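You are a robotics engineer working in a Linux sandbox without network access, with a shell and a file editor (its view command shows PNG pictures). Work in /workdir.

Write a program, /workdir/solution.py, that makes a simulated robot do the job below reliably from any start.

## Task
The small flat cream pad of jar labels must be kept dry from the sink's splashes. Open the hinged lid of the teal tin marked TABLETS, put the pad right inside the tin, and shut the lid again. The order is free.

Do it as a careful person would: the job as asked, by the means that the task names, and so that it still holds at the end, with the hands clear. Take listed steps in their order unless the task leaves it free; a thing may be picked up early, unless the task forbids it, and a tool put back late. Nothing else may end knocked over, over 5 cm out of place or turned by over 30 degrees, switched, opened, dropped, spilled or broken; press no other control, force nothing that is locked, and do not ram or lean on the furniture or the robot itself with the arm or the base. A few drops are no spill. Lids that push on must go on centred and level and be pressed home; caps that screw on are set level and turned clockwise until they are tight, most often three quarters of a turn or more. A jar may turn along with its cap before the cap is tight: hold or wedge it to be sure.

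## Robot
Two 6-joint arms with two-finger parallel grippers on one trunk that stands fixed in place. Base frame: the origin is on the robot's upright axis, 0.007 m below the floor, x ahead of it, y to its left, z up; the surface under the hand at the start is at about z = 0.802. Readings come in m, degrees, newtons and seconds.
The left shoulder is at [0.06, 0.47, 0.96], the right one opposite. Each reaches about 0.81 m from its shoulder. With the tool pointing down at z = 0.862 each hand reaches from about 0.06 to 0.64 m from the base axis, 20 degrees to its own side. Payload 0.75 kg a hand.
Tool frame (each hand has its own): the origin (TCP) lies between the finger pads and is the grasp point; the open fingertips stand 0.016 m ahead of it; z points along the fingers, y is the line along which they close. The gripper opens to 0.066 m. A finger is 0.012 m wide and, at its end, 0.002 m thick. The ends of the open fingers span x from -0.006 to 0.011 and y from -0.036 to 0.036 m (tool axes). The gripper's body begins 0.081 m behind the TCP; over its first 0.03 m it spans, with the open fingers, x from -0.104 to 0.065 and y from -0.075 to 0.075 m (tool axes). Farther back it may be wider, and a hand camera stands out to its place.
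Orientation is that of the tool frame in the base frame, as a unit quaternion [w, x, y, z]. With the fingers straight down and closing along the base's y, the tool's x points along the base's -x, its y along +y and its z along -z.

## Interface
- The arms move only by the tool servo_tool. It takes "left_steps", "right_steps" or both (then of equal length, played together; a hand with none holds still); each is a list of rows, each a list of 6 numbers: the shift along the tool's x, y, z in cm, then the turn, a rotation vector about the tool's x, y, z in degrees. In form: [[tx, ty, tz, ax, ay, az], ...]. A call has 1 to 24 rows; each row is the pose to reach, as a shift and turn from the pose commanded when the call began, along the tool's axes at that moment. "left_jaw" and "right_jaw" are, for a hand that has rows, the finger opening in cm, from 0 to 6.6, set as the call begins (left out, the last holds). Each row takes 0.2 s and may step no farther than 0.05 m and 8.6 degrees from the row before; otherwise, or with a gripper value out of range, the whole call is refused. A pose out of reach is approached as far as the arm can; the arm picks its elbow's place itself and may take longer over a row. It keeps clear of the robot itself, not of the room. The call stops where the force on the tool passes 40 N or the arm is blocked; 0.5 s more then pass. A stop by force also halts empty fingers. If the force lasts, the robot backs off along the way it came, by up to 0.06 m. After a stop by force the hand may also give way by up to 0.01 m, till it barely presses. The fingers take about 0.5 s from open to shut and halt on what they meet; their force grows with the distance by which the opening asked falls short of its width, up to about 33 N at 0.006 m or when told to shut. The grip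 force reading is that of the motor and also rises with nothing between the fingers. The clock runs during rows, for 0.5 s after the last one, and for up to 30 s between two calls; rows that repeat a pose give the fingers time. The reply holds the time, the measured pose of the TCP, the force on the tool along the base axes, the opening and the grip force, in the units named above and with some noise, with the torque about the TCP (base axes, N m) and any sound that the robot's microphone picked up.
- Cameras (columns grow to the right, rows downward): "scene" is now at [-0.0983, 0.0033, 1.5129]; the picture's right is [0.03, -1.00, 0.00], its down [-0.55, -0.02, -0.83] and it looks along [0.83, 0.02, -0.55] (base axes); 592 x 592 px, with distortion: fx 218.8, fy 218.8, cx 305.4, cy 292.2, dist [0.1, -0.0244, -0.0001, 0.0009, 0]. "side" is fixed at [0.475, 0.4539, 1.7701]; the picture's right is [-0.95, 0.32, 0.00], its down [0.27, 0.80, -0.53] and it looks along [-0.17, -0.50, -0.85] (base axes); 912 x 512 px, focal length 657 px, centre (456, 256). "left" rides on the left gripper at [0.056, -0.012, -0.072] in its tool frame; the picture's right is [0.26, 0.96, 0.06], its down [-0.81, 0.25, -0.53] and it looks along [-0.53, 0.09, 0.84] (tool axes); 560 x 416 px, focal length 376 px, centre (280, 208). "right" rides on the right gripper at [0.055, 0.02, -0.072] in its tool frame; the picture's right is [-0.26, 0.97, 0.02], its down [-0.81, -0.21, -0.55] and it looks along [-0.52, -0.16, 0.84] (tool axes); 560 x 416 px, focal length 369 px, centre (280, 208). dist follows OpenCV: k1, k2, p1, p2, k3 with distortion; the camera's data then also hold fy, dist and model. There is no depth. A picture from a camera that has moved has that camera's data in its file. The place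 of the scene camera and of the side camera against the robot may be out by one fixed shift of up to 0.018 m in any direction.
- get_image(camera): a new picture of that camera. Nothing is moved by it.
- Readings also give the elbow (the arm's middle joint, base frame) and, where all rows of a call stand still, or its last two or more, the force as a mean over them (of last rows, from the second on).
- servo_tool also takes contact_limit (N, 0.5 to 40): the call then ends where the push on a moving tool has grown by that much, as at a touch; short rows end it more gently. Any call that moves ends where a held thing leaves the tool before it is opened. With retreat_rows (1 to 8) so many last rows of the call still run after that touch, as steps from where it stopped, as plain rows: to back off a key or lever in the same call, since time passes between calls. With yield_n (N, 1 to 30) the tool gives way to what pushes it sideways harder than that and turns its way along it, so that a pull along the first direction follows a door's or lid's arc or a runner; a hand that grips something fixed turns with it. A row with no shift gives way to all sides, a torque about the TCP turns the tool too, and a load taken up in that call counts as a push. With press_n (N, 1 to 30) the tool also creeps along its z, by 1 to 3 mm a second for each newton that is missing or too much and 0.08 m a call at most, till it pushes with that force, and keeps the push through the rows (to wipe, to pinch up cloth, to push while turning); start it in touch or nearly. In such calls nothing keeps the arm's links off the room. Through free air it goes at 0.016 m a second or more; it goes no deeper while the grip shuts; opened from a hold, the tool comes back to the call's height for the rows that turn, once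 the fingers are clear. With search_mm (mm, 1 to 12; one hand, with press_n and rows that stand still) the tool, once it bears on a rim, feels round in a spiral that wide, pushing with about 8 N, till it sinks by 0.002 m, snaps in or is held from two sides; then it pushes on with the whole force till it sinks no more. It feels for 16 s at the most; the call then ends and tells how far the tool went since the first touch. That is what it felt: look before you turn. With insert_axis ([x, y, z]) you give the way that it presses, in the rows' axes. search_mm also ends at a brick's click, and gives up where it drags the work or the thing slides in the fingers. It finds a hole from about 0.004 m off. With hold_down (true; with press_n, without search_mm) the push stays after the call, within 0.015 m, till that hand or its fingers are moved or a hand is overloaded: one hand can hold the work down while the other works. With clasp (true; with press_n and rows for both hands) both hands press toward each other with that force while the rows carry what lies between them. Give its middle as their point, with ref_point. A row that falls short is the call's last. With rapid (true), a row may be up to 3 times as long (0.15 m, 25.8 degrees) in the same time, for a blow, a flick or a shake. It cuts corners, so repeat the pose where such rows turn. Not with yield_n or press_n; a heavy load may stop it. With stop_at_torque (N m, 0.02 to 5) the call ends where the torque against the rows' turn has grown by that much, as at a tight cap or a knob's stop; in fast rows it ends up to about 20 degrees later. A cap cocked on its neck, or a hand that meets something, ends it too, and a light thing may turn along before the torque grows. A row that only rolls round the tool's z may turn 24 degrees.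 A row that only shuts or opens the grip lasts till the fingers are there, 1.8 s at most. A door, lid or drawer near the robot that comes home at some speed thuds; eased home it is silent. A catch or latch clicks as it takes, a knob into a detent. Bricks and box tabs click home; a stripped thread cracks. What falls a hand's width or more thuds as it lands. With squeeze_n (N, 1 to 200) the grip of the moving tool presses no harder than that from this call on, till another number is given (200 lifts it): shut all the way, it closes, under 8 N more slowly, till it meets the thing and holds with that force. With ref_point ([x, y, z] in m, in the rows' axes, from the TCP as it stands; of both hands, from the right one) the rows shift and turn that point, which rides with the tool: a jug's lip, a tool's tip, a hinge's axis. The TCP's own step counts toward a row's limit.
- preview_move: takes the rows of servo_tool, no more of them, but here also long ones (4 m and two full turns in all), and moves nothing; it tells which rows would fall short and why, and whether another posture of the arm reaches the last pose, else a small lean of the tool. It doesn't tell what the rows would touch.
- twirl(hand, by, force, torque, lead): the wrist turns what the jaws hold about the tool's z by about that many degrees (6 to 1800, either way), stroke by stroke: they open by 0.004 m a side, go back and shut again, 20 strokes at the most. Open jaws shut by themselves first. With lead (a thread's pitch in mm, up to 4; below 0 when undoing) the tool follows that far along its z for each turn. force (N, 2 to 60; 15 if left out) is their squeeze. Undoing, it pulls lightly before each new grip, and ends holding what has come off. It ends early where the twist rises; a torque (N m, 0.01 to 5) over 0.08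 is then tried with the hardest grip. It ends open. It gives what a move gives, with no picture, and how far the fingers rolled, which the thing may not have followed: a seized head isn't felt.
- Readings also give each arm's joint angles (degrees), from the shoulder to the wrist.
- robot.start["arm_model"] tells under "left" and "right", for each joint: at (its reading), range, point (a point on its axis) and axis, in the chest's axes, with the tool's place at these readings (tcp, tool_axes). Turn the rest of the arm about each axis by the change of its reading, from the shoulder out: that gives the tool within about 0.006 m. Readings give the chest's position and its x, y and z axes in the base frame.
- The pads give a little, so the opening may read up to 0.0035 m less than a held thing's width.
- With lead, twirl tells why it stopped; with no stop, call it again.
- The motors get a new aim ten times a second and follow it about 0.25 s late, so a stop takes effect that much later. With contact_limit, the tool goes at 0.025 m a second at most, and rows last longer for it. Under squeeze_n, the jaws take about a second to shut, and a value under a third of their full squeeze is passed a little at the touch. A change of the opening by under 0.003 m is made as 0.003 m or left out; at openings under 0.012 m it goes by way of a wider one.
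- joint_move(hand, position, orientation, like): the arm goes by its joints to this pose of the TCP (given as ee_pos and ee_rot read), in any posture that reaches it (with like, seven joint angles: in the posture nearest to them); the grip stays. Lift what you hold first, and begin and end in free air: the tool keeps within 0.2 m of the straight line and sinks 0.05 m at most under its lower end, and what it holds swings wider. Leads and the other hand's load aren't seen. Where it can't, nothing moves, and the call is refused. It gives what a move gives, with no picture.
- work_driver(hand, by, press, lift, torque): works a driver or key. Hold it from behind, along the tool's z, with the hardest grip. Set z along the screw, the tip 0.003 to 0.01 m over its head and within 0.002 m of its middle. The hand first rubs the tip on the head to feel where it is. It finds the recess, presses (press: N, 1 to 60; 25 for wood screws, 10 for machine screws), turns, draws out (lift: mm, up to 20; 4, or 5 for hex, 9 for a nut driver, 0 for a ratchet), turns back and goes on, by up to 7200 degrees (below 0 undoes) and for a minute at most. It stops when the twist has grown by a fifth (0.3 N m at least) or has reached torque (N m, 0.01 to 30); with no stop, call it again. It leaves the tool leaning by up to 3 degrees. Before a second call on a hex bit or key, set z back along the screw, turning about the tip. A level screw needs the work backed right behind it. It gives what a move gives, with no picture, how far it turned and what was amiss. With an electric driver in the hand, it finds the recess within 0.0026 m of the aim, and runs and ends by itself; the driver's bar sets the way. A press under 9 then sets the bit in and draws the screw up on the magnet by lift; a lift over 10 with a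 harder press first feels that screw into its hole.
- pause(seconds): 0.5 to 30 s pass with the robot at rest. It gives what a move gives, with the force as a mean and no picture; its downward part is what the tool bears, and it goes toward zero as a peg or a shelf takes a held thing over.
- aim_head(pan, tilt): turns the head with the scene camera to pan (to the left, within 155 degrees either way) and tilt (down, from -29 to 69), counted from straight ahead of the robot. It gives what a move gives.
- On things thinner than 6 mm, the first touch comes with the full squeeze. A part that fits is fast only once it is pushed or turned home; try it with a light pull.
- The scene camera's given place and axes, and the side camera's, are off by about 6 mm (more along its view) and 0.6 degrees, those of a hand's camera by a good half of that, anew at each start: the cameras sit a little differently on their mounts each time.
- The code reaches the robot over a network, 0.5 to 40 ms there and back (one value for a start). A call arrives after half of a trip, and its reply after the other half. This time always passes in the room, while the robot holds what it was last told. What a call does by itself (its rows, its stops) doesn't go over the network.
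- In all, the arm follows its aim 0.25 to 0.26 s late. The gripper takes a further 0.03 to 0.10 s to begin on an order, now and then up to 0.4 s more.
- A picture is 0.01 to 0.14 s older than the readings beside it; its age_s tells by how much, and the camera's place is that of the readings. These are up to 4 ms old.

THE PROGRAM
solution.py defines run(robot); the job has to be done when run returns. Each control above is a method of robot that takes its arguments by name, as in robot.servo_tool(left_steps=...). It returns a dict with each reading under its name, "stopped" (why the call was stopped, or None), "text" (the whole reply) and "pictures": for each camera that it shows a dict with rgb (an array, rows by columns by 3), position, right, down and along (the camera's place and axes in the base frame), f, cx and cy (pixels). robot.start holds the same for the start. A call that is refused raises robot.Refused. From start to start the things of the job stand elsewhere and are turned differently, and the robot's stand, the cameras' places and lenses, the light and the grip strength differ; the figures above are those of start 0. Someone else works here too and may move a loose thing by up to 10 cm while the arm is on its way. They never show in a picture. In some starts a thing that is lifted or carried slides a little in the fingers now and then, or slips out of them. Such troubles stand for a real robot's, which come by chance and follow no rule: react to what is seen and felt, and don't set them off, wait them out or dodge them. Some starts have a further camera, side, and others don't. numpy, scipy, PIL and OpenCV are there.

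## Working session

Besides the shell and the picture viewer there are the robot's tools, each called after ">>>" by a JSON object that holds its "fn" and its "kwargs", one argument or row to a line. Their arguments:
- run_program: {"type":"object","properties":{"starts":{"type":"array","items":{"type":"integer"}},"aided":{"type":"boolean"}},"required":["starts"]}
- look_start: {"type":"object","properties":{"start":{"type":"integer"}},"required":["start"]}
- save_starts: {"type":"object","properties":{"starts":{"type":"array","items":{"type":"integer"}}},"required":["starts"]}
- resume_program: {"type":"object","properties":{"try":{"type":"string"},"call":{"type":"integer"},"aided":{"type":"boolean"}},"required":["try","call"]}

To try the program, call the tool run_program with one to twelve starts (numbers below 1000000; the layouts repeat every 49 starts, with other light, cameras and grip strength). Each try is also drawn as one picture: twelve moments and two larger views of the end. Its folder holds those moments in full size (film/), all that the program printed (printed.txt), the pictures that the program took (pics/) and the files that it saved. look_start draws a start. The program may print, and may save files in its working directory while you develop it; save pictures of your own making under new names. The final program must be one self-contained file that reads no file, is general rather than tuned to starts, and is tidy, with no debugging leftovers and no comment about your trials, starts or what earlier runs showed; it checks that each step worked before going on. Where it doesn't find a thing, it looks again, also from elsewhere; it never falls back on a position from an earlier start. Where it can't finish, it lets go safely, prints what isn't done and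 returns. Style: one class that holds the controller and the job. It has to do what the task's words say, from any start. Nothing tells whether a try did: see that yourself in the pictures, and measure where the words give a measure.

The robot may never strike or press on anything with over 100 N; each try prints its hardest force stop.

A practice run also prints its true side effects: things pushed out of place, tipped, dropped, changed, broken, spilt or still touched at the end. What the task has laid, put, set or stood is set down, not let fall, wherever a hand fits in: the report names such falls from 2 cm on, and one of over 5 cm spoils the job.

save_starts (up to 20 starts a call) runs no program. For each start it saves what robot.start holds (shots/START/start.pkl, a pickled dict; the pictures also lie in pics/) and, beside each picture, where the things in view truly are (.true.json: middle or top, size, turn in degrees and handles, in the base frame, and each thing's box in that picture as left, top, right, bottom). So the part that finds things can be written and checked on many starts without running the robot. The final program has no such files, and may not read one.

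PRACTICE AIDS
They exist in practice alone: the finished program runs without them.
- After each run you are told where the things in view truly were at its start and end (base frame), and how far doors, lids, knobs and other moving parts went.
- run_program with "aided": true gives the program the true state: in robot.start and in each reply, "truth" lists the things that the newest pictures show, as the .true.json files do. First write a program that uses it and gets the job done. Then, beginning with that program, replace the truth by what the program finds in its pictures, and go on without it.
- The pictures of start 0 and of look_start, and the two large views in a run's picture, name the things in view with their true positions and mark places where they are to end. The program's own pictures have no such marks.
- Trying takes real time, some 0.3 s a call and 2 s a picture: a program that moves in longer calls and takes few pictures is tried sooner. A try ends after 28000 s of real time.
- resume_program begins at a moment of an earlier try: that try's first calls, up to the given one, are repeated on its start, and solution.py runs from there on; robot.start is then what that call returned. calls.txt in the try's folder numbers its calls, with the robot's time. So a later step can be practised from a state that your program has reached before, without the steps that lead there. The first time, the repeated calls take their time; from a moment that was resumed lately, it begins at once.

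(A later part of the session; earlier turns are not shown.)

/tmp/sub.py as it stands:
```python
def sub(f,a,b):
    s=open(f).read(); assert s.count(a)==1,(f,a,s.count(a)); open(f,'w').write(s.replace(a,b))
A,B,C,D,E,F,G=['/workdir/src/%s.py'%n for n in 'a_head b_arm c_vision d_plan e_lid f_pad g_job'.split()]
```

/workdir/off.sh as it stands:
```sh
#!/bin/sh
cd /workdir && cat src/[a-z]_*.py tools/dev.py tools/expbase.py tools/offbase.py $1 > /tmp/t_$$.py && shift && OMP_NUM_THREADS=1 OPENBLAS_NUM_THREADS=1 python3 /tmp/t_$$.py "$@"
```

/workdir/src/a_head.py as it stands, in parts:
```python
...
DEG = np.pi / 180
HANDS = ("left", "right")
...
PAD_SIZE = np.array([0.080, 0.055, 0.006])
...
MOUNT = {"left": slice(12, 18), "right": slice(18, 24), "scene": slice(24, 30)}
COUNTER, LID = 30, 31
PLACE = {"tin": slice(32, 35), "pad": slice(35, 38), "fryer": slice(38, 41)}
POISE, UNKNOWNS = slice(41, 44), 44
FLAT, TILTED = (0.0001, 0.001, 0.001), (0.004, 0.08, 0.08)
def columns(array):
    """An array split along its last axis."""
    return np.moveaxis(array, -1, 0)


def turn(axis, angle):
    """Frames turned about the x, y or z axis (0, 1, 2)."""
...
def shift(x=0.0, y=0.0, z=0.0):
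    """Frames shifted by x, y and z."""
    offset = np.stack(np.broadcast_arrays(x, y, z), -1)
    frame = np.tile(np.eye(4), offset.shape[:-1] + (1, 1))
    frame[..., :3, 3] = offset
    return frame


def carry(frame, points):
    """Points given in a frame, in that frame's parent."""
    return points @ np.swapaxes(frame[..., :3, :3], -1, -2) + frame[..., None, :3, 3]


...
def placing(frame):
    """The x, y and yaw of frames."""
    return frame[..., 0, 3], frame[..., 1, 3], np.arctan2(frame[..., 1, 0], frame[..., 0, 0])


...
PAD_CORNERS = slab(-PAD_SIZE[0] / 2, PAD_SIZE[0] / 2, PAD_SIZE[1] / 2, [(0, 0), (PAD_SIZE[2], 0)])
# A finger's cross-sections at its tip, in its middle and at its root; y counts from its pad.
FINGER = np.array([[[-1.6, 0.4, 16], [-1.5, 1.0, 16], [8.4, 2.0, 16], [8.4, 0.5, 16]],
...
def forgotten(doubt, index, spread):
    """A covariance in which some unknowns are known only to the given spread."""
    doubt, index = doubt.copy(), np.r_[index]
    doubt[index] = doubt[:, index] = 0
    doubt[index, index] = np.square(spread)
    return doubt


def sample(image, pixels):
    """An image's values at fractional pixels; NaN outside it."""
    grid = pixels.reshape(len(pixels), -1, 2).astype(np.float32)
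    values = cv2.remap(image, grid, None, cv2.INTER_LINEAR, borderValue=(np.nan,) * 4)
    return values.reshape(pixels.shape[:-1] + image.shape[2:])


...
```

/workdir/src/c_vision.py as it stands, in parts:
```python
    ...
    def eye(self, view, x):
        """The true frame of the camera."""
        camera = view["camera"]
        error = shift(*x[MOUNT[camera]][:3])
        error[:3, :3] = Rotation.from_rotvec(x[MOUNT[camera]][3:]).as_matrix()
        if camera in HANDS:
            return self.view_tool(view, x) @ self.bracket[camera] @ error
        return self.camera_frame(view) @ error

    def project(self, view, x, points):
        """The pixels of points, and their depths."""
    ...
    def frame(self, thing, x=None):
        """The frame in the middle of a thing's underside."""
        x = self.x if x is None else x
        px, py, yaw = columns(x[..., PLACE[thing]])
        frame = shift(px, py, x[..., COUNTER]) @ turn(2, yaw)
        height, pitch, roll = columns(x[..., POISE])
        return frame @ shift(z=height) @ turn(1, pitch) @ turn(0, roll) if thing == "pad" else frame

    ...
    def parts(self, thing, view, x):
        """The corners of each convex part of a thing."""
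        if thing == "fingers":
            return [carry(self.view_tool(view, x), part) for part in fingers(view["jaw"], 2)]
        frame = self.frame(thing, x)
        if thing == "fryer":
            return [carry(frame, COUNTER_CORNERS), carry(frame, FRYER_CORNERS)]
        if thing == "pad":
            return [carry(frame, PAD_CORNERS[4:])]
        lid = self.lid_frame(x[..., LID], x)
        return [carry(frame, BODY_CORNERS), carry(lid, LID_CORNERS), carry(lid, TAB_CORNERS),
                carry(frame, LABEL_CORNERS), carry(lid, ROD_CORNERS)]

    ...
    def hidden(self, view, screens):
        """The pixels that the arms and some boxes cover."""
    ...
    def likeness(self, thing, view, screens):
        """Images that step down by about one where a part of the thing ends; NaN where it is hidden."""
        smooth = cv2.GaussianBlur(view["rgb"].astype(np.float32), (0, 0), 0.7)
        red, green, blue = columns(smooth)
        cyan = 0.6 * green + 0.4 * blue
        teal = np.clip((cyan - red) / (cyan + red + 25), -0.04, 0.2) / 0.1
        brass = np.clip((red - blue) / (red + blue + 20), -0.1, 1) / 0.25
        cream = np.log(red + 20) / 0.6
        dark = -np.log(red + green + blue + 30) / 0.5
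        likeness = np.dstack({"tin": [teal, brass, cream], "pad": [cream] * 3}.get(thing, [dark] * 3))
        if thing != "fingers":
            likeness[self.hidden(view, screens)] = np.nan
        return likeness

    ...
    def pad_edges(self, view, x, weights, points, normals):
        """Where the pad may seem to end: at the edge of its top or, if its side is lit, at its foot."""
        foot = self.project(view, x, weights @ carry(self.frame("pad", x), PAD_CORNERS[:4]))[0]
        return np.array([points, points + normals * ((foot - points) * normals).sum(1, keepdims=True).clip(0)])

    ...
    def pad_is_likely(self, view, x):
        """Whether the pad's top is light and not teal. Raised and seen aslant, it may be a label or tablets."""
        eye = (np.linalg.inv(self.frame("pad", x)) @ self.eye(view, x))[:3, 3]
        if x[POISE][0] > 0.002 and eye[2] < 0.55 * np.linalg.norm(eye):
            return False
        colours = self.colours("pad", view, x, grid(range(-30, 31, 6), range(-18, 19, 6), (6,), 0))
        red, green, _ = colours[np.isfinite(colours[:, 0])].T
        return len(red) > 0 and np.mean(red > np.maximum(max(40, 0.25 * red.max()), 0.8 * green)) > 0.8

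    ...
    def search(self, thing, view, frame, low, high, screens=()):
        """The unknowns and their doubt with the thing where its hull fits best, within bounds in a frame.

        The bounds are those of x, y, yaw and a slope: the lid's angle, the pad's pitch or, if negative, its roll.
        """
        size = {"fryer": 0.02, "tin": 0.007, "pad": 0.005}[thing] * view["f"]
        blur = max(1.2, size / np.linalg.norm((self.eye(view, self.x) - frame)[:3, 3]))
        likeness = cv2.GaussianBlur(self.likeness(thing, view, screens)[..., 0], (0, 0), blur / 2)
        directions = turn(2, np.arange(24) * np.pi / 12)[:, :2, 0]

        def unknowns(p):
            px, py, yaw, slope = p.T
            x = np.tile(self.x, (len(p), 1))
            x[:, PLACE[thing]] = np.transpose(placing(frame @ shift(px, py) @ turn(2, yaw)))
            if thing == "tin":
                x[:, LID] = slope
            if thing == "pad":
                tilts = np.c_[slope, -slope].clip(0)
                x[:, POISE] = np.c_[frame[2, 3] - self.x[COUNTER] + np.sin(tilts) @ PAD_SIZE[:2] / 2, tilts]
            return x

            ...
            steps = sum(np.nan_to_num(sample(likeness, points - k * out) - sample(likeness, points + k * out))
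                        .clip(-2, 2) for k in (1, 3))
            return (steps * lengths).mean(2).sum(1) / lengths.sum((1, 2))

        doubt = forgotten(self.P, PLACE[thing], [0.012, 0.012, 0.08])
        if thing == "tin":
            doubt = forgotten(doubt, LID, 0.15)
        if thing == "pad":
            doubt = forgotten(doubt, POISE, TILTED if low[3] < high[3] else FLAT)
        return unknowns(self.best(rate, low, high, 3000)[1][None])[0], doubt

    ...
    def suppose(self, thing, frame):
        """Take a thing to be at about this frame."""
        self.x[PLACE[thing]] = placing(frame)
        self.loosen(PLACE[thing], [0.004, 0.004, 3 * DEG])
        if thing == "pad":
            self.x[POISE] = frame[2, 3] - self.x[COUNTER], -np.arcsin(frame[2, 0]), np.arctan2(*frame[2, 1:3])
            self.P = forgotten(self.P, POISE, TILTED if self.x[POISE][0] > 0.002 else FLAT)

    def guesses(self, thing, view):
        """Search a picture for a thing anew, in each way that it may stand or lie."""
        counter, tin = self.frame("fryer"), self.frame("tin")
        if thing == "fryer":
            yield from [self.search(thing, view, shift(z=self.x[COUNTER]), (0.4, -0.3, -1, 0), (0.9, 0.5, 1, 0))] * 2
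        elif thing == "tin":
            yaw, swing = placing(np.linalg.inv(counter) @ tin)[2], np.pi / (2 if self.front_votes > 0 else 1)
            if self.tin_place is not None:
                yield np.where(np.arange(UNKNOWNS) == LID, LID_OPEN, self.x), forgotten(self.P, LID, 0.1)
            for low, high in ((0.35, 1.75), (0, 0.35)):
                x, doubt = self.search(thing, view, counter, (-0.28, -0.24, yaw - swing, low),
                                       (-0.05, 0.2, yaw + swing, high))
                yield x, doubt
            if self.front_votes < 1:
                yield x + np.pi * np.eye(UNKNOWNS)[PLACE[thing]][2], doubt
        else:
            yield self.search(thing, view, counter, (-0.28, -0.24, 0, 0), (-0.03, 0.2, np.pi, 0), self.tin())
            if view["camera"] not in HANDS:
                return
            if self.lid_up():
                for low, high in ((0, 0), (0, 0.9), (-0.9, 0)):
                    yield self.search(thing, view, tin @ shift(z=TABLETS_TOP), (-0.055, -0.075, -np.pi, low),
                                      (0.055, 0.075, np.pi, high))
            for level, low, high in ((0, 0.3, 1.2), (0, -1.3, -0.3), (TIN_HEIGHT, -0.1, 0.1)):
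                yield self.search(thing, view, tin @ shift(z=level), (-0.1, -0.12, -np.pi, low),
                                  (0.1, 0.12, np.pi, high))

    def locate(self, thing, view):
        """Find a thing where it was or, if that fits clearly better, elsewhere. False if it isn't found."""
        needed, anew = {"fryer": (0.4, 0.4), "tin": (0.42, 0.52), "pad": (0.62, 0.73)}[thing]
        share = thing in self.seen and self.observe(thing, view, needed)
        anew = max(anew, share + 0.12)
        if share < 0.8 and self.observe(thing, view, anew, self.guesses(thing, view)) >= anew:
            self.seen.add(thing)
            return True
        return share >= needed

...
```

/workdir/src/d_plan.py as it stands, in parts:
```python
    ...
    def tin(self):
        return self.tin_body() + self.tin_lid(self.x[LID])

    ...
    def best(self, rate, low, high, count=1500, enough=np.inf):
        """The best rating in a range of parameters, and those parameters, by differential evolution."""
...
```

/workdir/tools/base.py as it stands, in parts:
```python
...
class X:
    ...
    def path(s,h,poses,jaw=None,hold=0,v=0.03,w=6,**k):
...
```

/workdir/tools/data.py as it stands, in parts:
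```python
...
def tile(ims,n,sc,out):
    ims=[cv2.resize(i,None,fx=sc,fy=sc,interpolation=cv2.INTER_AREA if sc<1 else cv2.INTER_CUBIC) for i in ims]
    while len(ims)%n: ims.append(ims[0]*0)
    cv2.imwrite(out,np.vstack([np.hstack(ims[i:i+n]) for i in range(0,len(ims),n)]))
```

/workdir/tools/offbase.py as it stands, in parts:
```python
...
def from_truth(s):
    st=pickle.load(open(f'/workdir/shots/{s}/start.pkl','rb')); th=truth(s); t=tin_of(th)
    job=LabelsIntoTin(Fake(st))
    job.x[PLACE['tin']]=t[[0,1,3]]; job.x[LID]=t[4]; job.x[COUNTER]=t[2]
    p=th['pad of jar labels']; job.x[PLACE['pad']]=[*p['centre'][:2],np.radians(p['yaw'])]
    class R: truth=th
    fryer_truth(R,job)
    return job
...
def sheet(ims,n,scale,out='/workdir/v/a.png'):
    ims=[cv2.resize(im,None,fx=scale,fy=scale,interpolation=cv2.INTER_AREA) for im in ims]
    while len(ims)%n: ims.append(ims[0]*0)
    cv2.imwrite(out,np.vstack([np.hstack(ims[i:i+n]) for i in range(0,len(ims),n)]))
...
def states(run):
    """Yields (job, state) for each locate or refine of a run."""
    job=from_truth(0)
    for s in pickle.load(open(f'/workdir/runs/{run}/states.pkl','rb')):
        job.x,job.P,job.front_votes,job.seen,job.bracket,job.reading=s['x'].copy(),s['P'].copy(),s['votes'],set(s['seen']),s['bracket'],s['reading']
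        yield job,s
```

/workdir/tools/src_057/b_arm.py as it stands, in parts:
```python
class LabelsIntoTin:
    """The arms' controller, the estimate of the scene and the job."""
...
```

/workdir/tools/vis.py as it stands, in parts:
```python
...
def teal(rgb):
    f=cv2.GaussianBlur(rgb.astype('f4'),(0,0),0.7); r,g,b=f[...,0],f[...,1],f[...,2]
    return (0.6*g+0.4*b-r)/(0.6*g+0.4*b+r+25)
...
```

View /workdir/v/a.png

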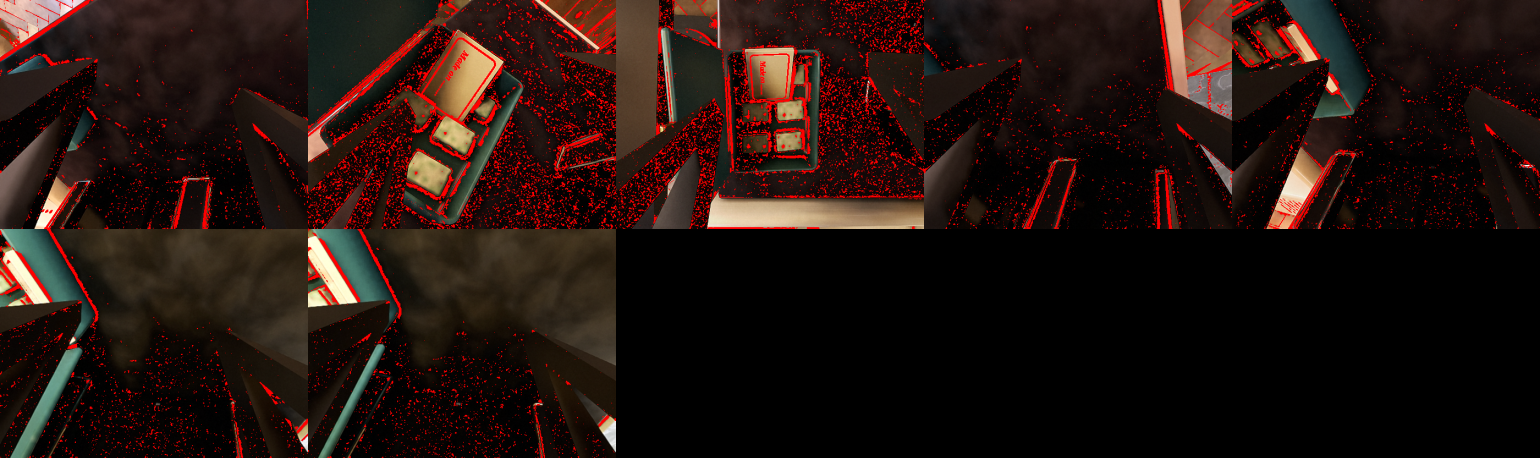

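```bash
cd /workdir && cat > /tmp/fr.py <<'EOF'
BORDER=np.array([[-1,-1,1],[1,-1,1],[1,1,1],[-1,1,1]])*[.0365,.0236,.006]
def ink(view):
    red,green,_=columns(np.log(cv2.GaussianBlur(np.float32(view["rgb"]),(0,0),.7)+OFF))
    bh=lambda a: cv2.morphologyEx(a,cv2.MORPH_BLACKHAT,np.ones((7,7)))
    return np.uint8((bh(green)>T1)&(bh(green-red)>T2))
def borders(job,view):
    m=ink(view); near=np.float32(cv2.dilate(m,np.ones((3,3))))
    for c in cv2.findContours(m,cv2.RETR_LIST,cv2.CHAIN_APPROX_NONE)[0]:
        hull=cv2.convexHull(c)
        if cv2.contourArea(hull)<1200 or len(hull)<5 or cv2.contourArea(c,True)>0: continue
        quad=cv2.approxPolyN(np.float32(hull),4).reshape(-1,2)[::-1]
        cover=np.nanmean(sample(near,np.linspace(quad,np.roll(quad,1,0),20)[3:-3]))
        if cover<.6: continue
        res=[]
        for k in (0,1):
            n,r,t,e=cv2.solvePnPGeneric(BORDER,np.roll(quad,k,0).astype(float),np.array([[view['f'],0,view['cx']],[0,view['f'],view['cy']],[0,0,1]]),None,flags=cv2.SOLVEPNP_IPPE)
            for a,b,c_ in zip(r,t,e):
                T=shift(*b.ravel()); T[:3,:3]=cv2.Rodrigues(a)[0]; res.append((float(c_[0]),job.eye(view,job.x)@T))
        res.sort(key=lambda r:r[0])
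        if res[0][0]<1.5: yield cover,quad,res
runs=sorted(os.path.basename(os.path.dirname(f)) for f in glob.glob(f'/workdir/runs/06[345]*/states.pkl')+glob.glob(f'/workdir/runs/05[789]*/states.pkl'))
S=[]
for run in runs:
    k=0
    for job,s in states(run):
        v=s['view']
        if s['thing']=='pad' and s['how']=='locate' and v['camera'] in HANDS:
            t=s['truth']['pad of jar labels']; tin=s['truth']['tablets tin']; c=np.array(t['centre']); z0=tin['foot_top_z'][0]
            if c[2]-z0<.008: continue
            k+=1
            if k>25: break
            Tt=shift(*tin['centre'][:2],z0)@turn(2,np.radians(tin['yaw']-90)); ct=carry(np.linalg.inv(Tt),c[None])[0]
            px=job.project(v,job.x,carry(job.frame('tin'),ct[None]))[0][0].astype(int)
            if 60<px[0]<500 and 50<px[1]<360 and not job.hidden(v,[])[px[1]-30:px[1]+30,px[0]-30:px[0]+30].any(): S.append((run,s,ct))
pickle.dump(S,open('/tmp/raised.pkl','wb'))
for OFF,T1,T2 in [(20,.1,-1),(20,.1,.04),(30,.06,.03),(30,-1,.05),(30,.04,.05),(30,.04,.02),(30,.05,.035)]:
    ims=[];ok=[];bad=0
    for run,s,ct in S:
        job.x,job.bracket,job.reading=s['x'].copy(),s['bracket'],s['reading']; v=s['view']; f=0
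        for cover,quad,res in borders(job,v):
            e,T=res[0]; d=((np.linalg.inv(job.frame('tin'))@T@shift(z=.003))[:3,3]-ct)*1000
            if np.abs(d).max()<12: ok.append(d); f=1
            else: bad+=1
        if not f: im=v['rgb'][:,:,::-1].copy(); im[ink(v)>0]=(255,0,255); ims.append(im)
    print(OFF,T1,T2,len(S),'missed',len(ims),'false',bad,np.mean(ok,0),np.std(ok,0))
sheet(ims[:12],4,.7)
EOF
./off.sh /tmp/fr.py
```

```text
20 0.1 -1 118 missed 20 false 11 [0.4319 0.2313 1.0741] [1.2064 1.2433 1.409 ]
20 0.1 0.04 118 missed 19 false 1 [0.3878 0.0587 1.1613] [1.2084 1.5291 1.8723]
30 0.06 0.03 118 missed 19 false 2 [0.6132 0.1661 1.9483] [1.2481 1.4721 1.5498]
30 -1 0.05 118 missed 23 false 3 [0.6008 0.1126 1.7005] [1.3108 1.5147 1.9217]
30 0.04 0.05 118 missed 23 false 1 [0.5545 0.0927 1.5628] [1.2775 1.4648 1.7946]
30 0.04 0.02 118 missed 18 false 8 [0.7428 0.3282 2.6955] [1.3028 1.9036 1.7272]
30 0.05 0.035 118 missed 20 false 2 [0.7635 0.198  2.1675] [1.6065 1.4519 1.6545]
```

View /workdir/v/a.png

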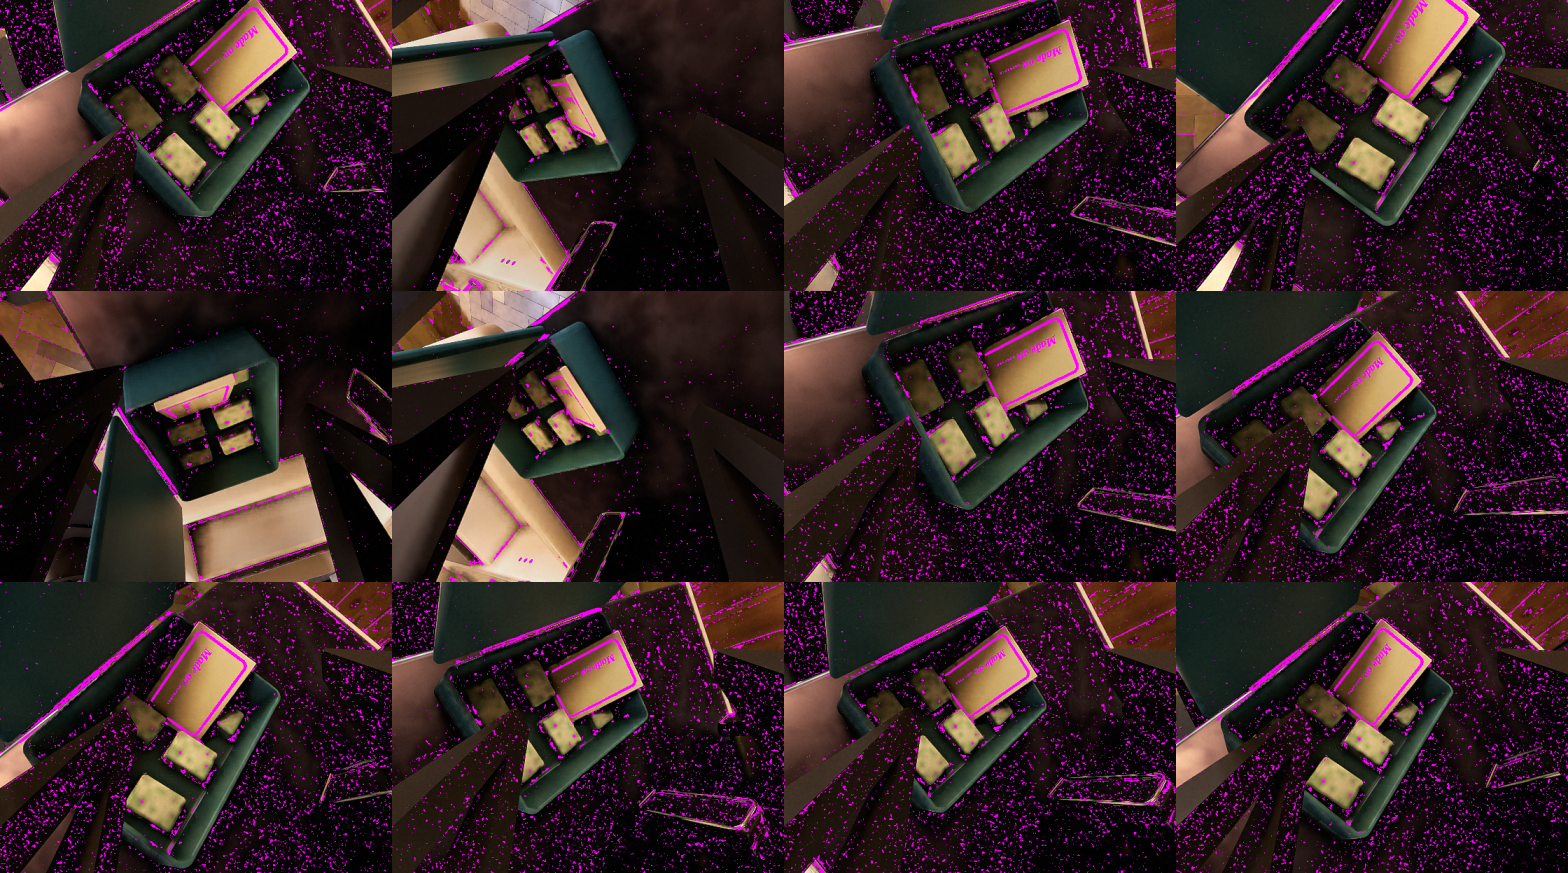

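```bash
cd /workdir && mkdir -p tools/src_065 && cp src/*.py tools/src_065/ && python3 - <<'EOF'
exec(open('/tmp/sub.py').read())
sub(A,"""# A finger's cross-sections""","""# The outer edge of the red border that is printed on the pad.
BORDER_CORNERS = np.array([[-1, -1, 1], [-1, 1, 1], [1, 1, 1], [1, -1, 1]]) * [0.0363, 0.0234, PAD_SIZE[2]]
# A finger's cross-sections""")
sub(C,"""            return [carry(frame, PAD_CORNERS[4:])]
""","""            return [carry(frame, PAD_CORNERS[4:]), carry(frame, BORDER_CORNERS)]
""")
sub(C,"""        if thing == "pad":
            return [(0, 0, [])]
""","""        if thing == "pad":
            return [(0, 0, []), (1, 1, [])][:1 + (raised(x) and view["camera"] in HANDS)]
""")
sub(A,'''def sample(image, pixels):''','''def raised(x):
    """Whether some estimates have the pad off the counter: in, on or against the tin."""
    return bool(x[POISE][0] > 0.002)


def ink(rgb):
    """How clearly each pixel lies on a thin red line; over one if it does."""
    red, green, _ = columns(np.log(cv2.GaussianBlur(np.float32(rgb), (0, 0), 0.7) + 20))
    darker, redder = (cv2.morphologyEx(image, cv2.MORPH_BLACKHAT, np.ones((9, 9))) for image in (green, green - red))
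    return np.minimum(darker / 0.1, redder / 0.04) * (green + darker > 3.9)


def sample(image, pixels):''')
sub(C,"""        likeness = np.dstack({"tin": [teal, brass, cream], "pad": [cream] * 3}.get(thing, [dark] * 3))
""","""        likeness = np.dstack([teal, brass, cream] if thing == "tin" else [cream if thing == "pad" else dark] * 3)
        if thing == "pad":
            likeness[..., 1] = cv2.dilate(ink(view["rgb"]), np.ones((3, 3))).clip(0, 2) / 2
""")
sub(C,"""        foot = self.project(view, x, weights @ carry(self.frame("pad", x), PAD_CORNERS[:4]))[0]
""","""        foot = self.project(view, x, carry(self.frame("pad", x), weights @ [*PAD_CORNERS[:4], *BORDER_CORNERS]))[0]
""")
sub(C,'''        """Whether the pad's top is light and not teal. Raised and seen aslant, it may be a label or tablets."""
        eye = (np.linalg.inv(self.frame("pad", x)) @ self.eye(view, x))[:3, 3]
        if x[POISE][0] > 0.002 and eye[2] < 0.55 * np.linalg.norm(eye):
            return False
''','''        """Whether the pad's top is light and not teal."""
''')
sub(C,'''        """The unknowns and their doubt with the thing where its hull fits best, within bounds in a frame.

        The bounds are those of x, y, yaw and a slope: the lid's angle, the pad's pitch or, if negative, its roll.
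        """
''','''        """The unknowns and their doubt with the thing where its hull fits best.

        Low and high bound its x, y and yaw in a frame, and the lid's angle.
        """
''')
sub(C,'''            px, py, yaw, slope = p.T
            x = np.tile(self.x, (len(p), 1))
            x[:, PLACE[thing]] = np.transpose(placing(frame @ shift(px, py) @ turn(2, yaw)))
            if thing == "tin":
                x[:, LID] = slope
            if thing == "pad":
                tilts = np.c_[slope, -slope].clip(0)
                x[:, POISE] = np.c_[frame[2, 3] - self.x[COUNTER] + np.sin(tilts) @ PAD_SIZE[:2] / 2, tilts]
''','''            x = np.tile(self.x, (len(p), 1))
            x[:, PLACE[thing]] = np.transpose(placing(frame @ shift(*p.T[:2]) @ turn(2, p[:, 2])))
            if thing == "tin":
                x[:, LID] = p[:, 3]
            if thing == "pad":
                x[:, POISE] = 0
''')
sub(C,"doubt = forgotten(doubt, POISE, TILTED if low[3] < high[3] else FLAT)","doubt = forgotten(doubt, POISE, FLAT)")
sub(C,"""            self.x[POISE] = frame[2, 3] - self.x[COUNTER], -np.arcsin(frame[2, 0]), np.arctan2(*frame[2, 1:3])
            self.P = forgotten(self.P, POISE, TILTED if self.x[POISE][0] > 0.002 else FLAT)
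""","""            self.x[POISE] = self.poise(frame)
            self.P = forgotten(self.P, POISE, TILTED if raised(self.x) else FLAT)

    def poise(self, frame):
        \"\"\"A frame's height over the counter, its pitch and its roll.\"\"\"
        return frame[2, 3] - self.x[COUNTER], -np.arcsin(frame[2, 0]), np.arctan2(*frame[2, 1:3])

    def borders(self, view):
        \"\"\"The frames of the pad that would explain the four-sided red lines in a picture, the best first.\"\"\"
        lens = np.array([[view["f"], 0, view["cx"]], [0, view["f"], view["cy"]], [0, 0, 1.0]])
        found = []
        for line in cv2.findContours(np.uint8(ink(view["rgb"]) > 1), cv2.RETR_LIST, cv2.CHAIN_APPROX_NONE)[0]:
            hull = np.float32(cv2.convexHull(line))
            if cv2.contourArea(hull) < 1200 or len(hull) < 5:
                continue
            for start in (0, 1):
                corners = np.roll(cv2.approxPolyN(hull, 4).reshape(4, 2), start, 0).astype(float)
                _, turns, shifts, misses = cv2.solvePnPGeneric(BORDER_CORNERS, corners, lens, None,
                                                               flags=cv2.SOLVEPNP_IPPE)
                for turned, shifted, miss in zip(turns, shifts, np.ravel(misses)):
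                    pad = self.eye(view, self.x) @ displaced(np.r_[shifted, turned].ravel())
                    if miss < 6 and pad[2, 2] > 0.15 and 0.003 < self.poise(pad)[0] < 0.07:
                        found.append((miss, pad))
        return [pad for _, pad in sorted(found, key=lambda pair: pair[0])[:4]]
""")
sub(A,'''def carry(frame, points):''','''def displaced(motion):
    """The frame that a shift and a rotation vector make."""
    frame = shift(*motion[:3])
    frame[:3, :3] = Rotation.from_rotvec(motion[3:]).as_matrix()
    return frame


def carry(frame, points):''')
sub(C,"""        error = shift(*x[MOUNT[camera]][:3])
        error[:3, :3] = Rotation.from_rotvec(x[MOUNT[camera]][3:]).as_matrix()
""","""        error = displaced(x[MOUNT[camera]])
""")
sub(C,"(0.4, -0.3, -1, 0), (0.9, 0.5, 1, 0))] * 2","(0.4, -0.3, -1), (0.9, 0.5, 1))] * 2")
s=open(C).read(); a=s.index("""            yield self.search(thing, view, counter, (-0.28, -0.24, 0, 0)"""); b=s.index("    def locate(")
open(C,'w').write(s[:a]+'''            for pad in self.borders(view) if view["camera"] in HANDS else ():
                x = self.x.copy()
                x[PLACE[thing]], x[POISE] = placing(pad), self.poise(pad)
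                yield x, forgotten(self.P, np.r_[PLACE[thing], POISE], [0.005, 0.005, 0.05, 0.008, 0.12, 0.12])
            yield self.search(thing, view, counter, (-0.28, -0.24, 0), (-0.03, 0.2, np.pi), self.tin())

'''+s[b:])
EOF
cat > /tmp/a.py <<'EOF'
S=pickle.load(open('/tmp/raised.pkl','rb')); job=from_truth(0); ims=[]; ok=[]
for run,s,ct in S:
    job.x,job.P,job.bracket,job.reading,job.seen,job.front_votes=s['x'].copy(),s['P'].copy(),s['bracket'],s['reading'],set(s['seen']),s['votes']; v=s['view']
    if sys.argv[1]=='anew': job.seen.discard('pad')
    logs=[]; old=LabelsIntoTin.note
    def note(j,*a): old(j,*a); logs.append(a[-1])
    LabelsIntoTin.note=note; f=job.locate('pad',v); LabelsIntoTin.note=old
    T=job.frame('pad'); d=((np.linalg.inv(job.frame('tin'))@T@shift(z=.003))[:3,3]-ct)*1000; dt=np.arccos(T[2,2])/DEG-s['truth']['pad of jar labels'].get('tilt',0)
    if f and np.abs(d).max()<7 and abs(dt)<6: ok.append([*d,dt,max(max(l,default=0) for l in logs)])
    else:
        print(run,s['n'],f,logs,np.round(d),round(dt))
        if job.im is not None: ims.append(job.im)
print(len(ok),len(S),np.mean(ok,0),np.std(ok,0),np.sort(np.array(ok)[:,-1])[:20])
sheet(ims[:12],4,.7)
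EOF
./off.sh /tmp/a.py anew > /tmp/1.txt & ./off.sh /tmp/a.py prior; wait; cat /tmp/1.txt
```

```text
064_start159 298 False [[0.47, 0.4, 0.48], [0.0]] [-19. -11. -16.] -25
064_start159 304 False [[0.31, 0.31, 0.31], [0.1]] [-54. -35. -35.] -25
064_start159 311 False [[0.58, 0.58, 0.57], [0.01]] [-53. -37. -35.] -25
064_start159 313 False [[0.49, 0.49, 0.49], [0.0]] [ 0. -3. -8.] -8
065_start128 73 False [[0.12, 0.11, 0.11], [0.06]] [  4. -43.  -9.] -39
065_start128 75 False [[0.21, 0.21, 0.21], [0.09]] [  4.  22. -14.] -5
065_start128 90 False [[0.26, 0.26, 0.25], [0.06]] [  5. -43.  -9.] -39
065_start128 92 False [[0.38, 0.38, 0.39], [0.29]] [  6.  25. -13.] -6
065_start128 94 False [[0.43, 0.43, 0.44], [0.0]] [ 3.  2. -3.] -22
065_start128 115 False [[0.13, 0.15, 0.14], [0.04]] [  4. -42.  -9.] -39
065_start128 117 False [[0.57, 0.57, 0.57], [0.03]] [ 1. 10. -7.] -33
065_start128 120 False [[0.07, 0.07, 0.07], [0.0]] [ 1. 10. -8.] -32
065_start128 132 False [[0.19, 0.19, 0.19], [0.0]] [ 0. 10. -8.] -32
065_start128 135 False [[0.15, 0.14, 0.15], [0.09]] [  5. -43.  -9.] -39
065_start128 137 False [[0.35, 0.34, 0.34], [0.1]] [  5.  24. -13.] -5
065_start128 139 False [[0.54, 0.53, 0.53], [0.08]] [0. 6. 2.] -20
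065_start128 142 False [[0.06, 0.06, 0.06], [0.36]] [0. 6. 2.] -20
065_start128 157 False [[0.15, 0.15, 0.15], [0.09]] [  5. -43.  -9.] -39
065_start130 51 True [[0.01, 0.01, 0.01], [0.82]] [-11.   1. -27.] -44
065_start130 53 False [[0.37, 0.36, 0.37], [0.57]] [ -5.  -5. -19.] -28
065_start133 71 False [[0.16, 0.16, 0.2], [0.0]] [  9.  55. -17.] -40
065_start133 77 False [[0.17, 0.11, 0.15], [0.04]] [ 10.  45. -36.] -40
065_start133 88 False [[0.18, 0.17, 0.16], [0.0]] [  9.  46. -36.] -40
065_start133 96 False [[0.27, 0.27, 0.27], [0.0]] [ 3.  4. 17.] -34
065_start133 98 False [[0.15, 0.13, 0.14], [0.03]] [  9.  46. -36.] -40
065_start133 109 False [[0.16, 0.15, 0.15], [0.03]] [  9.  46. -36.] -40
065_start133 111 False [[0.48, 0.48, 0.48], [0.05]] [ -2.   5. -16.] -9
065_start133 113 False [[0.17, 0.18, 0.18], [0.0]] [  7.  55. -17.] -40
065_start133 117 False [[0.0, 0.05, 0.04], [0.06]] [-49. -84. -36.] -40
065_start133 119 False [[0.19, 0.17, 0.2], [0.0]] [  7.  45. -36.] -40
065_start133 130 False [[0.17, 0.18, 0.18], [0.0]] [  7.  44. -36.] -40
065_start133 132 False [[0.15, 0.18, 0.19], [0.0]] [  8.  56. -17.] -40
065_start133 134 False [[0.45, 0.46, 0.46], [0.0]] [10. -1. -1.] -6
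065_start133 140 False [[0.17, 0.17, 0.17], [0.04]] [  8.  46. -36.] -40
065_start133 151 False [[0.15, 0.15, 0.14], [0.0]] [  8.  45. -36.] -40
065_start133 153 False [[0.59, 0.59, 0.59], [0.07]] [-1. -2.  1.] -5
065_start136 70 False [[0.36, 0.38, 0.38], [0.0]] [-20. -19.  -0.] 0
065_start136 72 False [[0.08, 0.09, 0.08], [0.17]] [-14. -40.   4.] 2
065_start137 52 False [[0.36, 0.36, 0.36], [0.12]] [-5. 37. -1.] -19
065_start137 56 False [[0.04, 0.03, 0.04], [0.04]] [-38. -83. -21.] -19
065_start137 59 False [[0.23, 0.15, 0.22], [0.0]] [-55.  55. -21.] -19
065_start137 61 True [[0.86]] [-0. -0.  3.] -10
065_start138 50 False [[0.11, 0.09, 0.08], [0.07]] [-43.   4. -50.] 0
065_start138 85 False [[0.25, 0.26, 0.26], [0.37]] [-18.  -7. -26.] -32
065_start138 111 True [[0.67, 0.67, 0.68], [0.74]] [ 5. -3. -1.] -10
065_start138 113 True [[0.73, 0.73, 0.73], [0.64]] [ 1. -0. -3.] -8
065_start138 129 True [[0.9]] [-2.  1. -5.] -6
71 118 [0.1553 0.1885 0.1098 0.5292 0.9446] [0.7512 0.7268 0.8741 0.7175 0.0301] [0.83 0.86 0.87 0.88 0.88 0.88 0.88 0.88 0.89 0.91 0.92 0.93 0.93 0.94 0.94 0.95 0.95 0.95 0.95 0.95]
057_start0 42 False [[0.44]] [2. 1. 2.] 0
057_start14 218 False [[0.17]] [ 2. -1.  2.] 0
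057_start2 217 False [[0.06]] [3. 3. 2.] 0
057_start38 114 False [[0.09]] [-1. -1.  2.] 0
057_start42 253 False [[0.0]] [ -5. -12.  -0.] 0
057_start9 298 False [[0.32]] [2. 0. 2.] 0
058_start101 97 False [[0.09]] [-0. -4.  2.] 0
058_start102 300 False [[0.16]] [ 2. -7.  2.] 0
058_start103 256 False [[0.04]] [4. 6. 2.] 0
058_start104 196 False [[0.0]] [1. 5. 2.] 0
058_start105 134 False [[0.23]] [ 0. -4.  2.] 0
058_start106 327 False [[0.0]] [3. 2. 2.] 0
058_start108 231 False [[0.11]] [1. 1. 2.] 0
058_start109 263 False [[0.12]] [-1. -2.  2.] 0
058_start110 265 False [[0.08]] [ 3. -1.  2.] 0
058_start113 42 False [[0.2]] [4. 0. 2.] 0
058_start160 245 False [[0.39]] [2. 0. 2.] 0
058_start99 295 False [[0.01]] [ 4. -1.  2.] 0
059_start114 341 False [[0.0]] [1. 3. 2.] 0
059_start115 83 False [[0.36]] [ 3. -4.  2.] 0
059_start116 43 False [[0.17]] [1. 1. 2.] 0
059_start117 43 False [[0.22]] [4. 0. 2.] 0
059_start118 221 False [[0.13]] [-1.  2.  2.] 0
059_start119 70 False [[0.23]] [ 3. -1.  2.] 0
059_start120 1218 False [[0.42]] [-1. -3.  2.] 0
059_start121 77 False [[0.29]] [ 3. -1.  2.] 0
059_start122 220 False [[0.0]] [ 1. -1.  2.] 0
059_start123 201 False [[0.34]] [ 1. -7.  2.] 0
059_start124 223 False [[0.47]] [1. 1. 2.] 0
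059_start125 217 False [[0.25]] [1. 4. 2.] 0
063_start120 245 False [[0.49]] [-4. -4.  2.] 0
063_start127 156 False [[0.51]] [-2. -4.  2.] 0
063_start128 63 False [[0.19]] [-0.  5.  2.] 0
063_start129 271 False [[0.13]] [ 1. -0.  2.] 0
063_start130 45 False [[0.13]] [-1.  3.  2.] 0
063_start131 49 False [[0.2]] [-2.  2.  2.] 0
063_start132 238 False [[0.16]] [ 0. -5.  2.] 0
063_start133 42 False [[0.02]] [-0.  0.  2.] 0
063_start134 94 False [[0.47]] [-2. -3.  2.] 0
063_start135 212 False [[0.36]] [-0. -2.  2.] 0
063_start137 44 False [[0.19]] [-1. -3.  2.] 0
064_start126 226 False [[0.0]] [-1.  0.  2.] 0
064_start136 75 False [[0.18]] [-2. -5.  2.] 0
064_start138 64 False [[0.0]] [1. 3. 2.] 0
064_start139 58 False [[0.08]] [1. 2. 2.] 0
064_start140 213 False [[0.3]] [ 5. -2.  2.] 0
064_start141 113 False [[0.1]] [ 1. -2.  2.] 0
064_start142 122 False [[0.11]] [-4. -0.  2.] 0
064_start143 89 False [[0.21]] [6. 0. 2.] 0
064_start144 300 False [[0.01]] [-0. -0.  2.] 0
064_start145 224 False [[0.01]] [ 1. -1.  2.] 0
064_start146 223 False [[0.48]] [-2. -0.  2.] 0
064_start159 298 False [[0.0]] [-19. -11. -16.] -25
064_start159 304 False [[0.12]] [-54. -35. -35.] -25
064_start159 311 False [[0.02]] [-53. -37. -35.] -25
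064_start159 313 False [[0.0]] [ 0. -3. -8.] -8
064_start159 317 False [[0.37]] [ 0. -0. -1.] 0
064_start159 337 False [[0.04]] [-3.  2.  2.] 0
065_start128 73 False [[0.25]] [  4. -43.  -9.] -39
065_start128 75 False [[0.04]] [  4.  22. -14.] -5
065_start128 87 False [[0.0]] [  1.  18. -13.] -5
065_start128 90 False [[0.09]] [  5. -43.  -9.] -39
065_start128 92 False [[0.12]] [  6.  25. -13.] -6
065_start128 94 False [[0.0]] [ 3.  2. -3.] -22
065_start128 115 False [[0.04]] [  4. -42.  -9.] -39
065_start128 117 False [[0.03]] [ 1. 10. -7.] -33
065_start128 120 False [[0.0]] [ 1. 10. -8.] -32
065_start128 132 False [[0.0]] [ 0. 10. -8.] -32
065_start128 135 False [[0.07]] [  5. -43.  -9.] -39
065_start128 137 False [[0.12]] [  5.  24. -13.] -5
065_start128 139 False [[0.09]] [0. 6. 2.] -20
065_start128 142 False [[0.42]] [0. 6. 2.] -20
065_start128 154 False [[0.0]] [-1.  6.  2.] -20
065_start128 157 False [[0.09]] [  5. -43.  -9.] -39
065_start128 159 False [[0.15]] [ 1.  1. -0.] 5
065_start128 170 False [[0.06]] [-1.  0.  0.] 3
065_start128 181 False [[0.23]] [-1.  1.  1.] 3
065_start128 192 False [[0.29]] [-1.  0.  1.] 2
065_start130 51 True [[0.78]] [-11.   1. -27.] -44
065_start130 53 False [[0.57]] [ -5.  -5. -19.] -28
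065_start130 55 False [[0.58]] [1. 2. 2.] 0
065_start130 60 True [[0.83]] [-10.   1. -27.] -44
065_start130 80 False [[0.44]] [-3.  1.  2.] 0
065_start131 77 False [[0.17]] [-1. -1.  2.] 0
065_start133 71 False [[0.0]] [  9.  55. -17.] -40
065_start133 77 False [[0.0]] [ 10.  45. -36.] -40
065_start133 88 False [[0.04]] [  9.  46. -36.] -40
065_start133 96 False [[0.0]] [ 3.  4. 17.] -34
065_start133 98 False [[0.0]] [  9.  46. -36.] -40
065_start133 109 False [[0.0]] [  9.  46. -36.] -40
065_start133 111 False [[0.01]] [ -2.   5. -16.] -9
065_start133 113 False [[0.07]] [  7.  55. -17.] -40
065_start133 117 False [[0.07]] [-49. -84. -36.] -40
065_start133 119 False [[0.03]] [  7.  45. -36.] -40
065_start133 130 False [[0.0]] [  7.  44. -36.] -40
065_start133 132 False [[0.0]] [  8.  56. -17.] -40
065_start133 134 False [[0.01]] [10. -1. -1.] -6
065_start133 140 False [[0.03]] [  8.  46. -36.] -40
065_start133 151 False [[0.0]] [  8.  45. -36.] -40
065_start133 153 False [[0.05]] [-1. -2.  1.] -5
065_start136 70 False [[0.0]] [-20. -19.  -0.] 0
065_start136 72 False [[0.09]] [-14. -40.   4.] 2
065_start136 74 False [[0.16]] [ 0. -1.  0.] 0
065_start137 52 False [[0.13]] [-5. 37. -1.] -19
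065_start137 56 False [[0.03]] [-38. -83. -21.] -19
065_start137 59 False [[0.0]] [-55.  55. -21.] -19
065_start137 61 False [[0.27]] [ 0. -1.  2.] -10
065_start138 50 False [[0.68]] [-43.   4. -50.] 0
065_start138 52 False [[0.63]] [-1. -0. -1.] 0
065_start138 54 False [[0.66]] [-0. -1. -0.] 0
065_start138 85 False [[0.37]] [-18.  -7. -26.] -32
065_start138 111 True [[0.73]] [ -3.   2. -26.] -32
065_start138 113 False [[0.67]] [ 4. -2. -1.] -8
065_start138 129 False [[0.69]] [ -2.   1. -10.] -14
065_start138 134 False [[0.61]] [-2.  2. -7.] -11
065_start138 142 False [[0.71]] [-2. -1. -1.] -2
065_start138 320 False [[0.02]] [-6. -9.  2.] 0
065_start139 86 False [[0.03]] [3. 2. 2.] 0
numpy/_core/fromnumeric.py:3860: RuntimeWarning: Mean of empty slice.
  return _methods._mean(a, axis=axis, dtype=dtype,
numpy/_core/_methods.py:144: RuntimeWarning: invalid value encountered in scalar divide
  ret = ret.dtype.type(ret / rcount)
numpy/_core/_methods.py:222: RuntimeWarning: Degrees of freedom <= 0 for slice
  ret = _var(a, axis=axis, dtype=dtype, out=out, ddof=ddof,
numpy/_core/_methods.py:180: RuntimeWarning: invalid value encountered in divide
  arrmean = um.true_divide(arrmean, div, out=arrmean,
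numpy/_core/_methods.py:214: RuntimeWarning: invalid value encountered in scalar divide
  ret = ret.dtype.type(ret / rcount)
Traceback (most recent call last):
  File "/tmp/t_12038.py", line 1824, in <module>
    print(len(ok),len(S),np.mean(ok,0),np.std(ok,0),np.sort(np.array(ok)[:,-1])[:20])
                                                            ~~~~~~~~~~~~^^^^^^
IndexError: too many indices for array: array is 1-dimensional, but 2 were indexed
```

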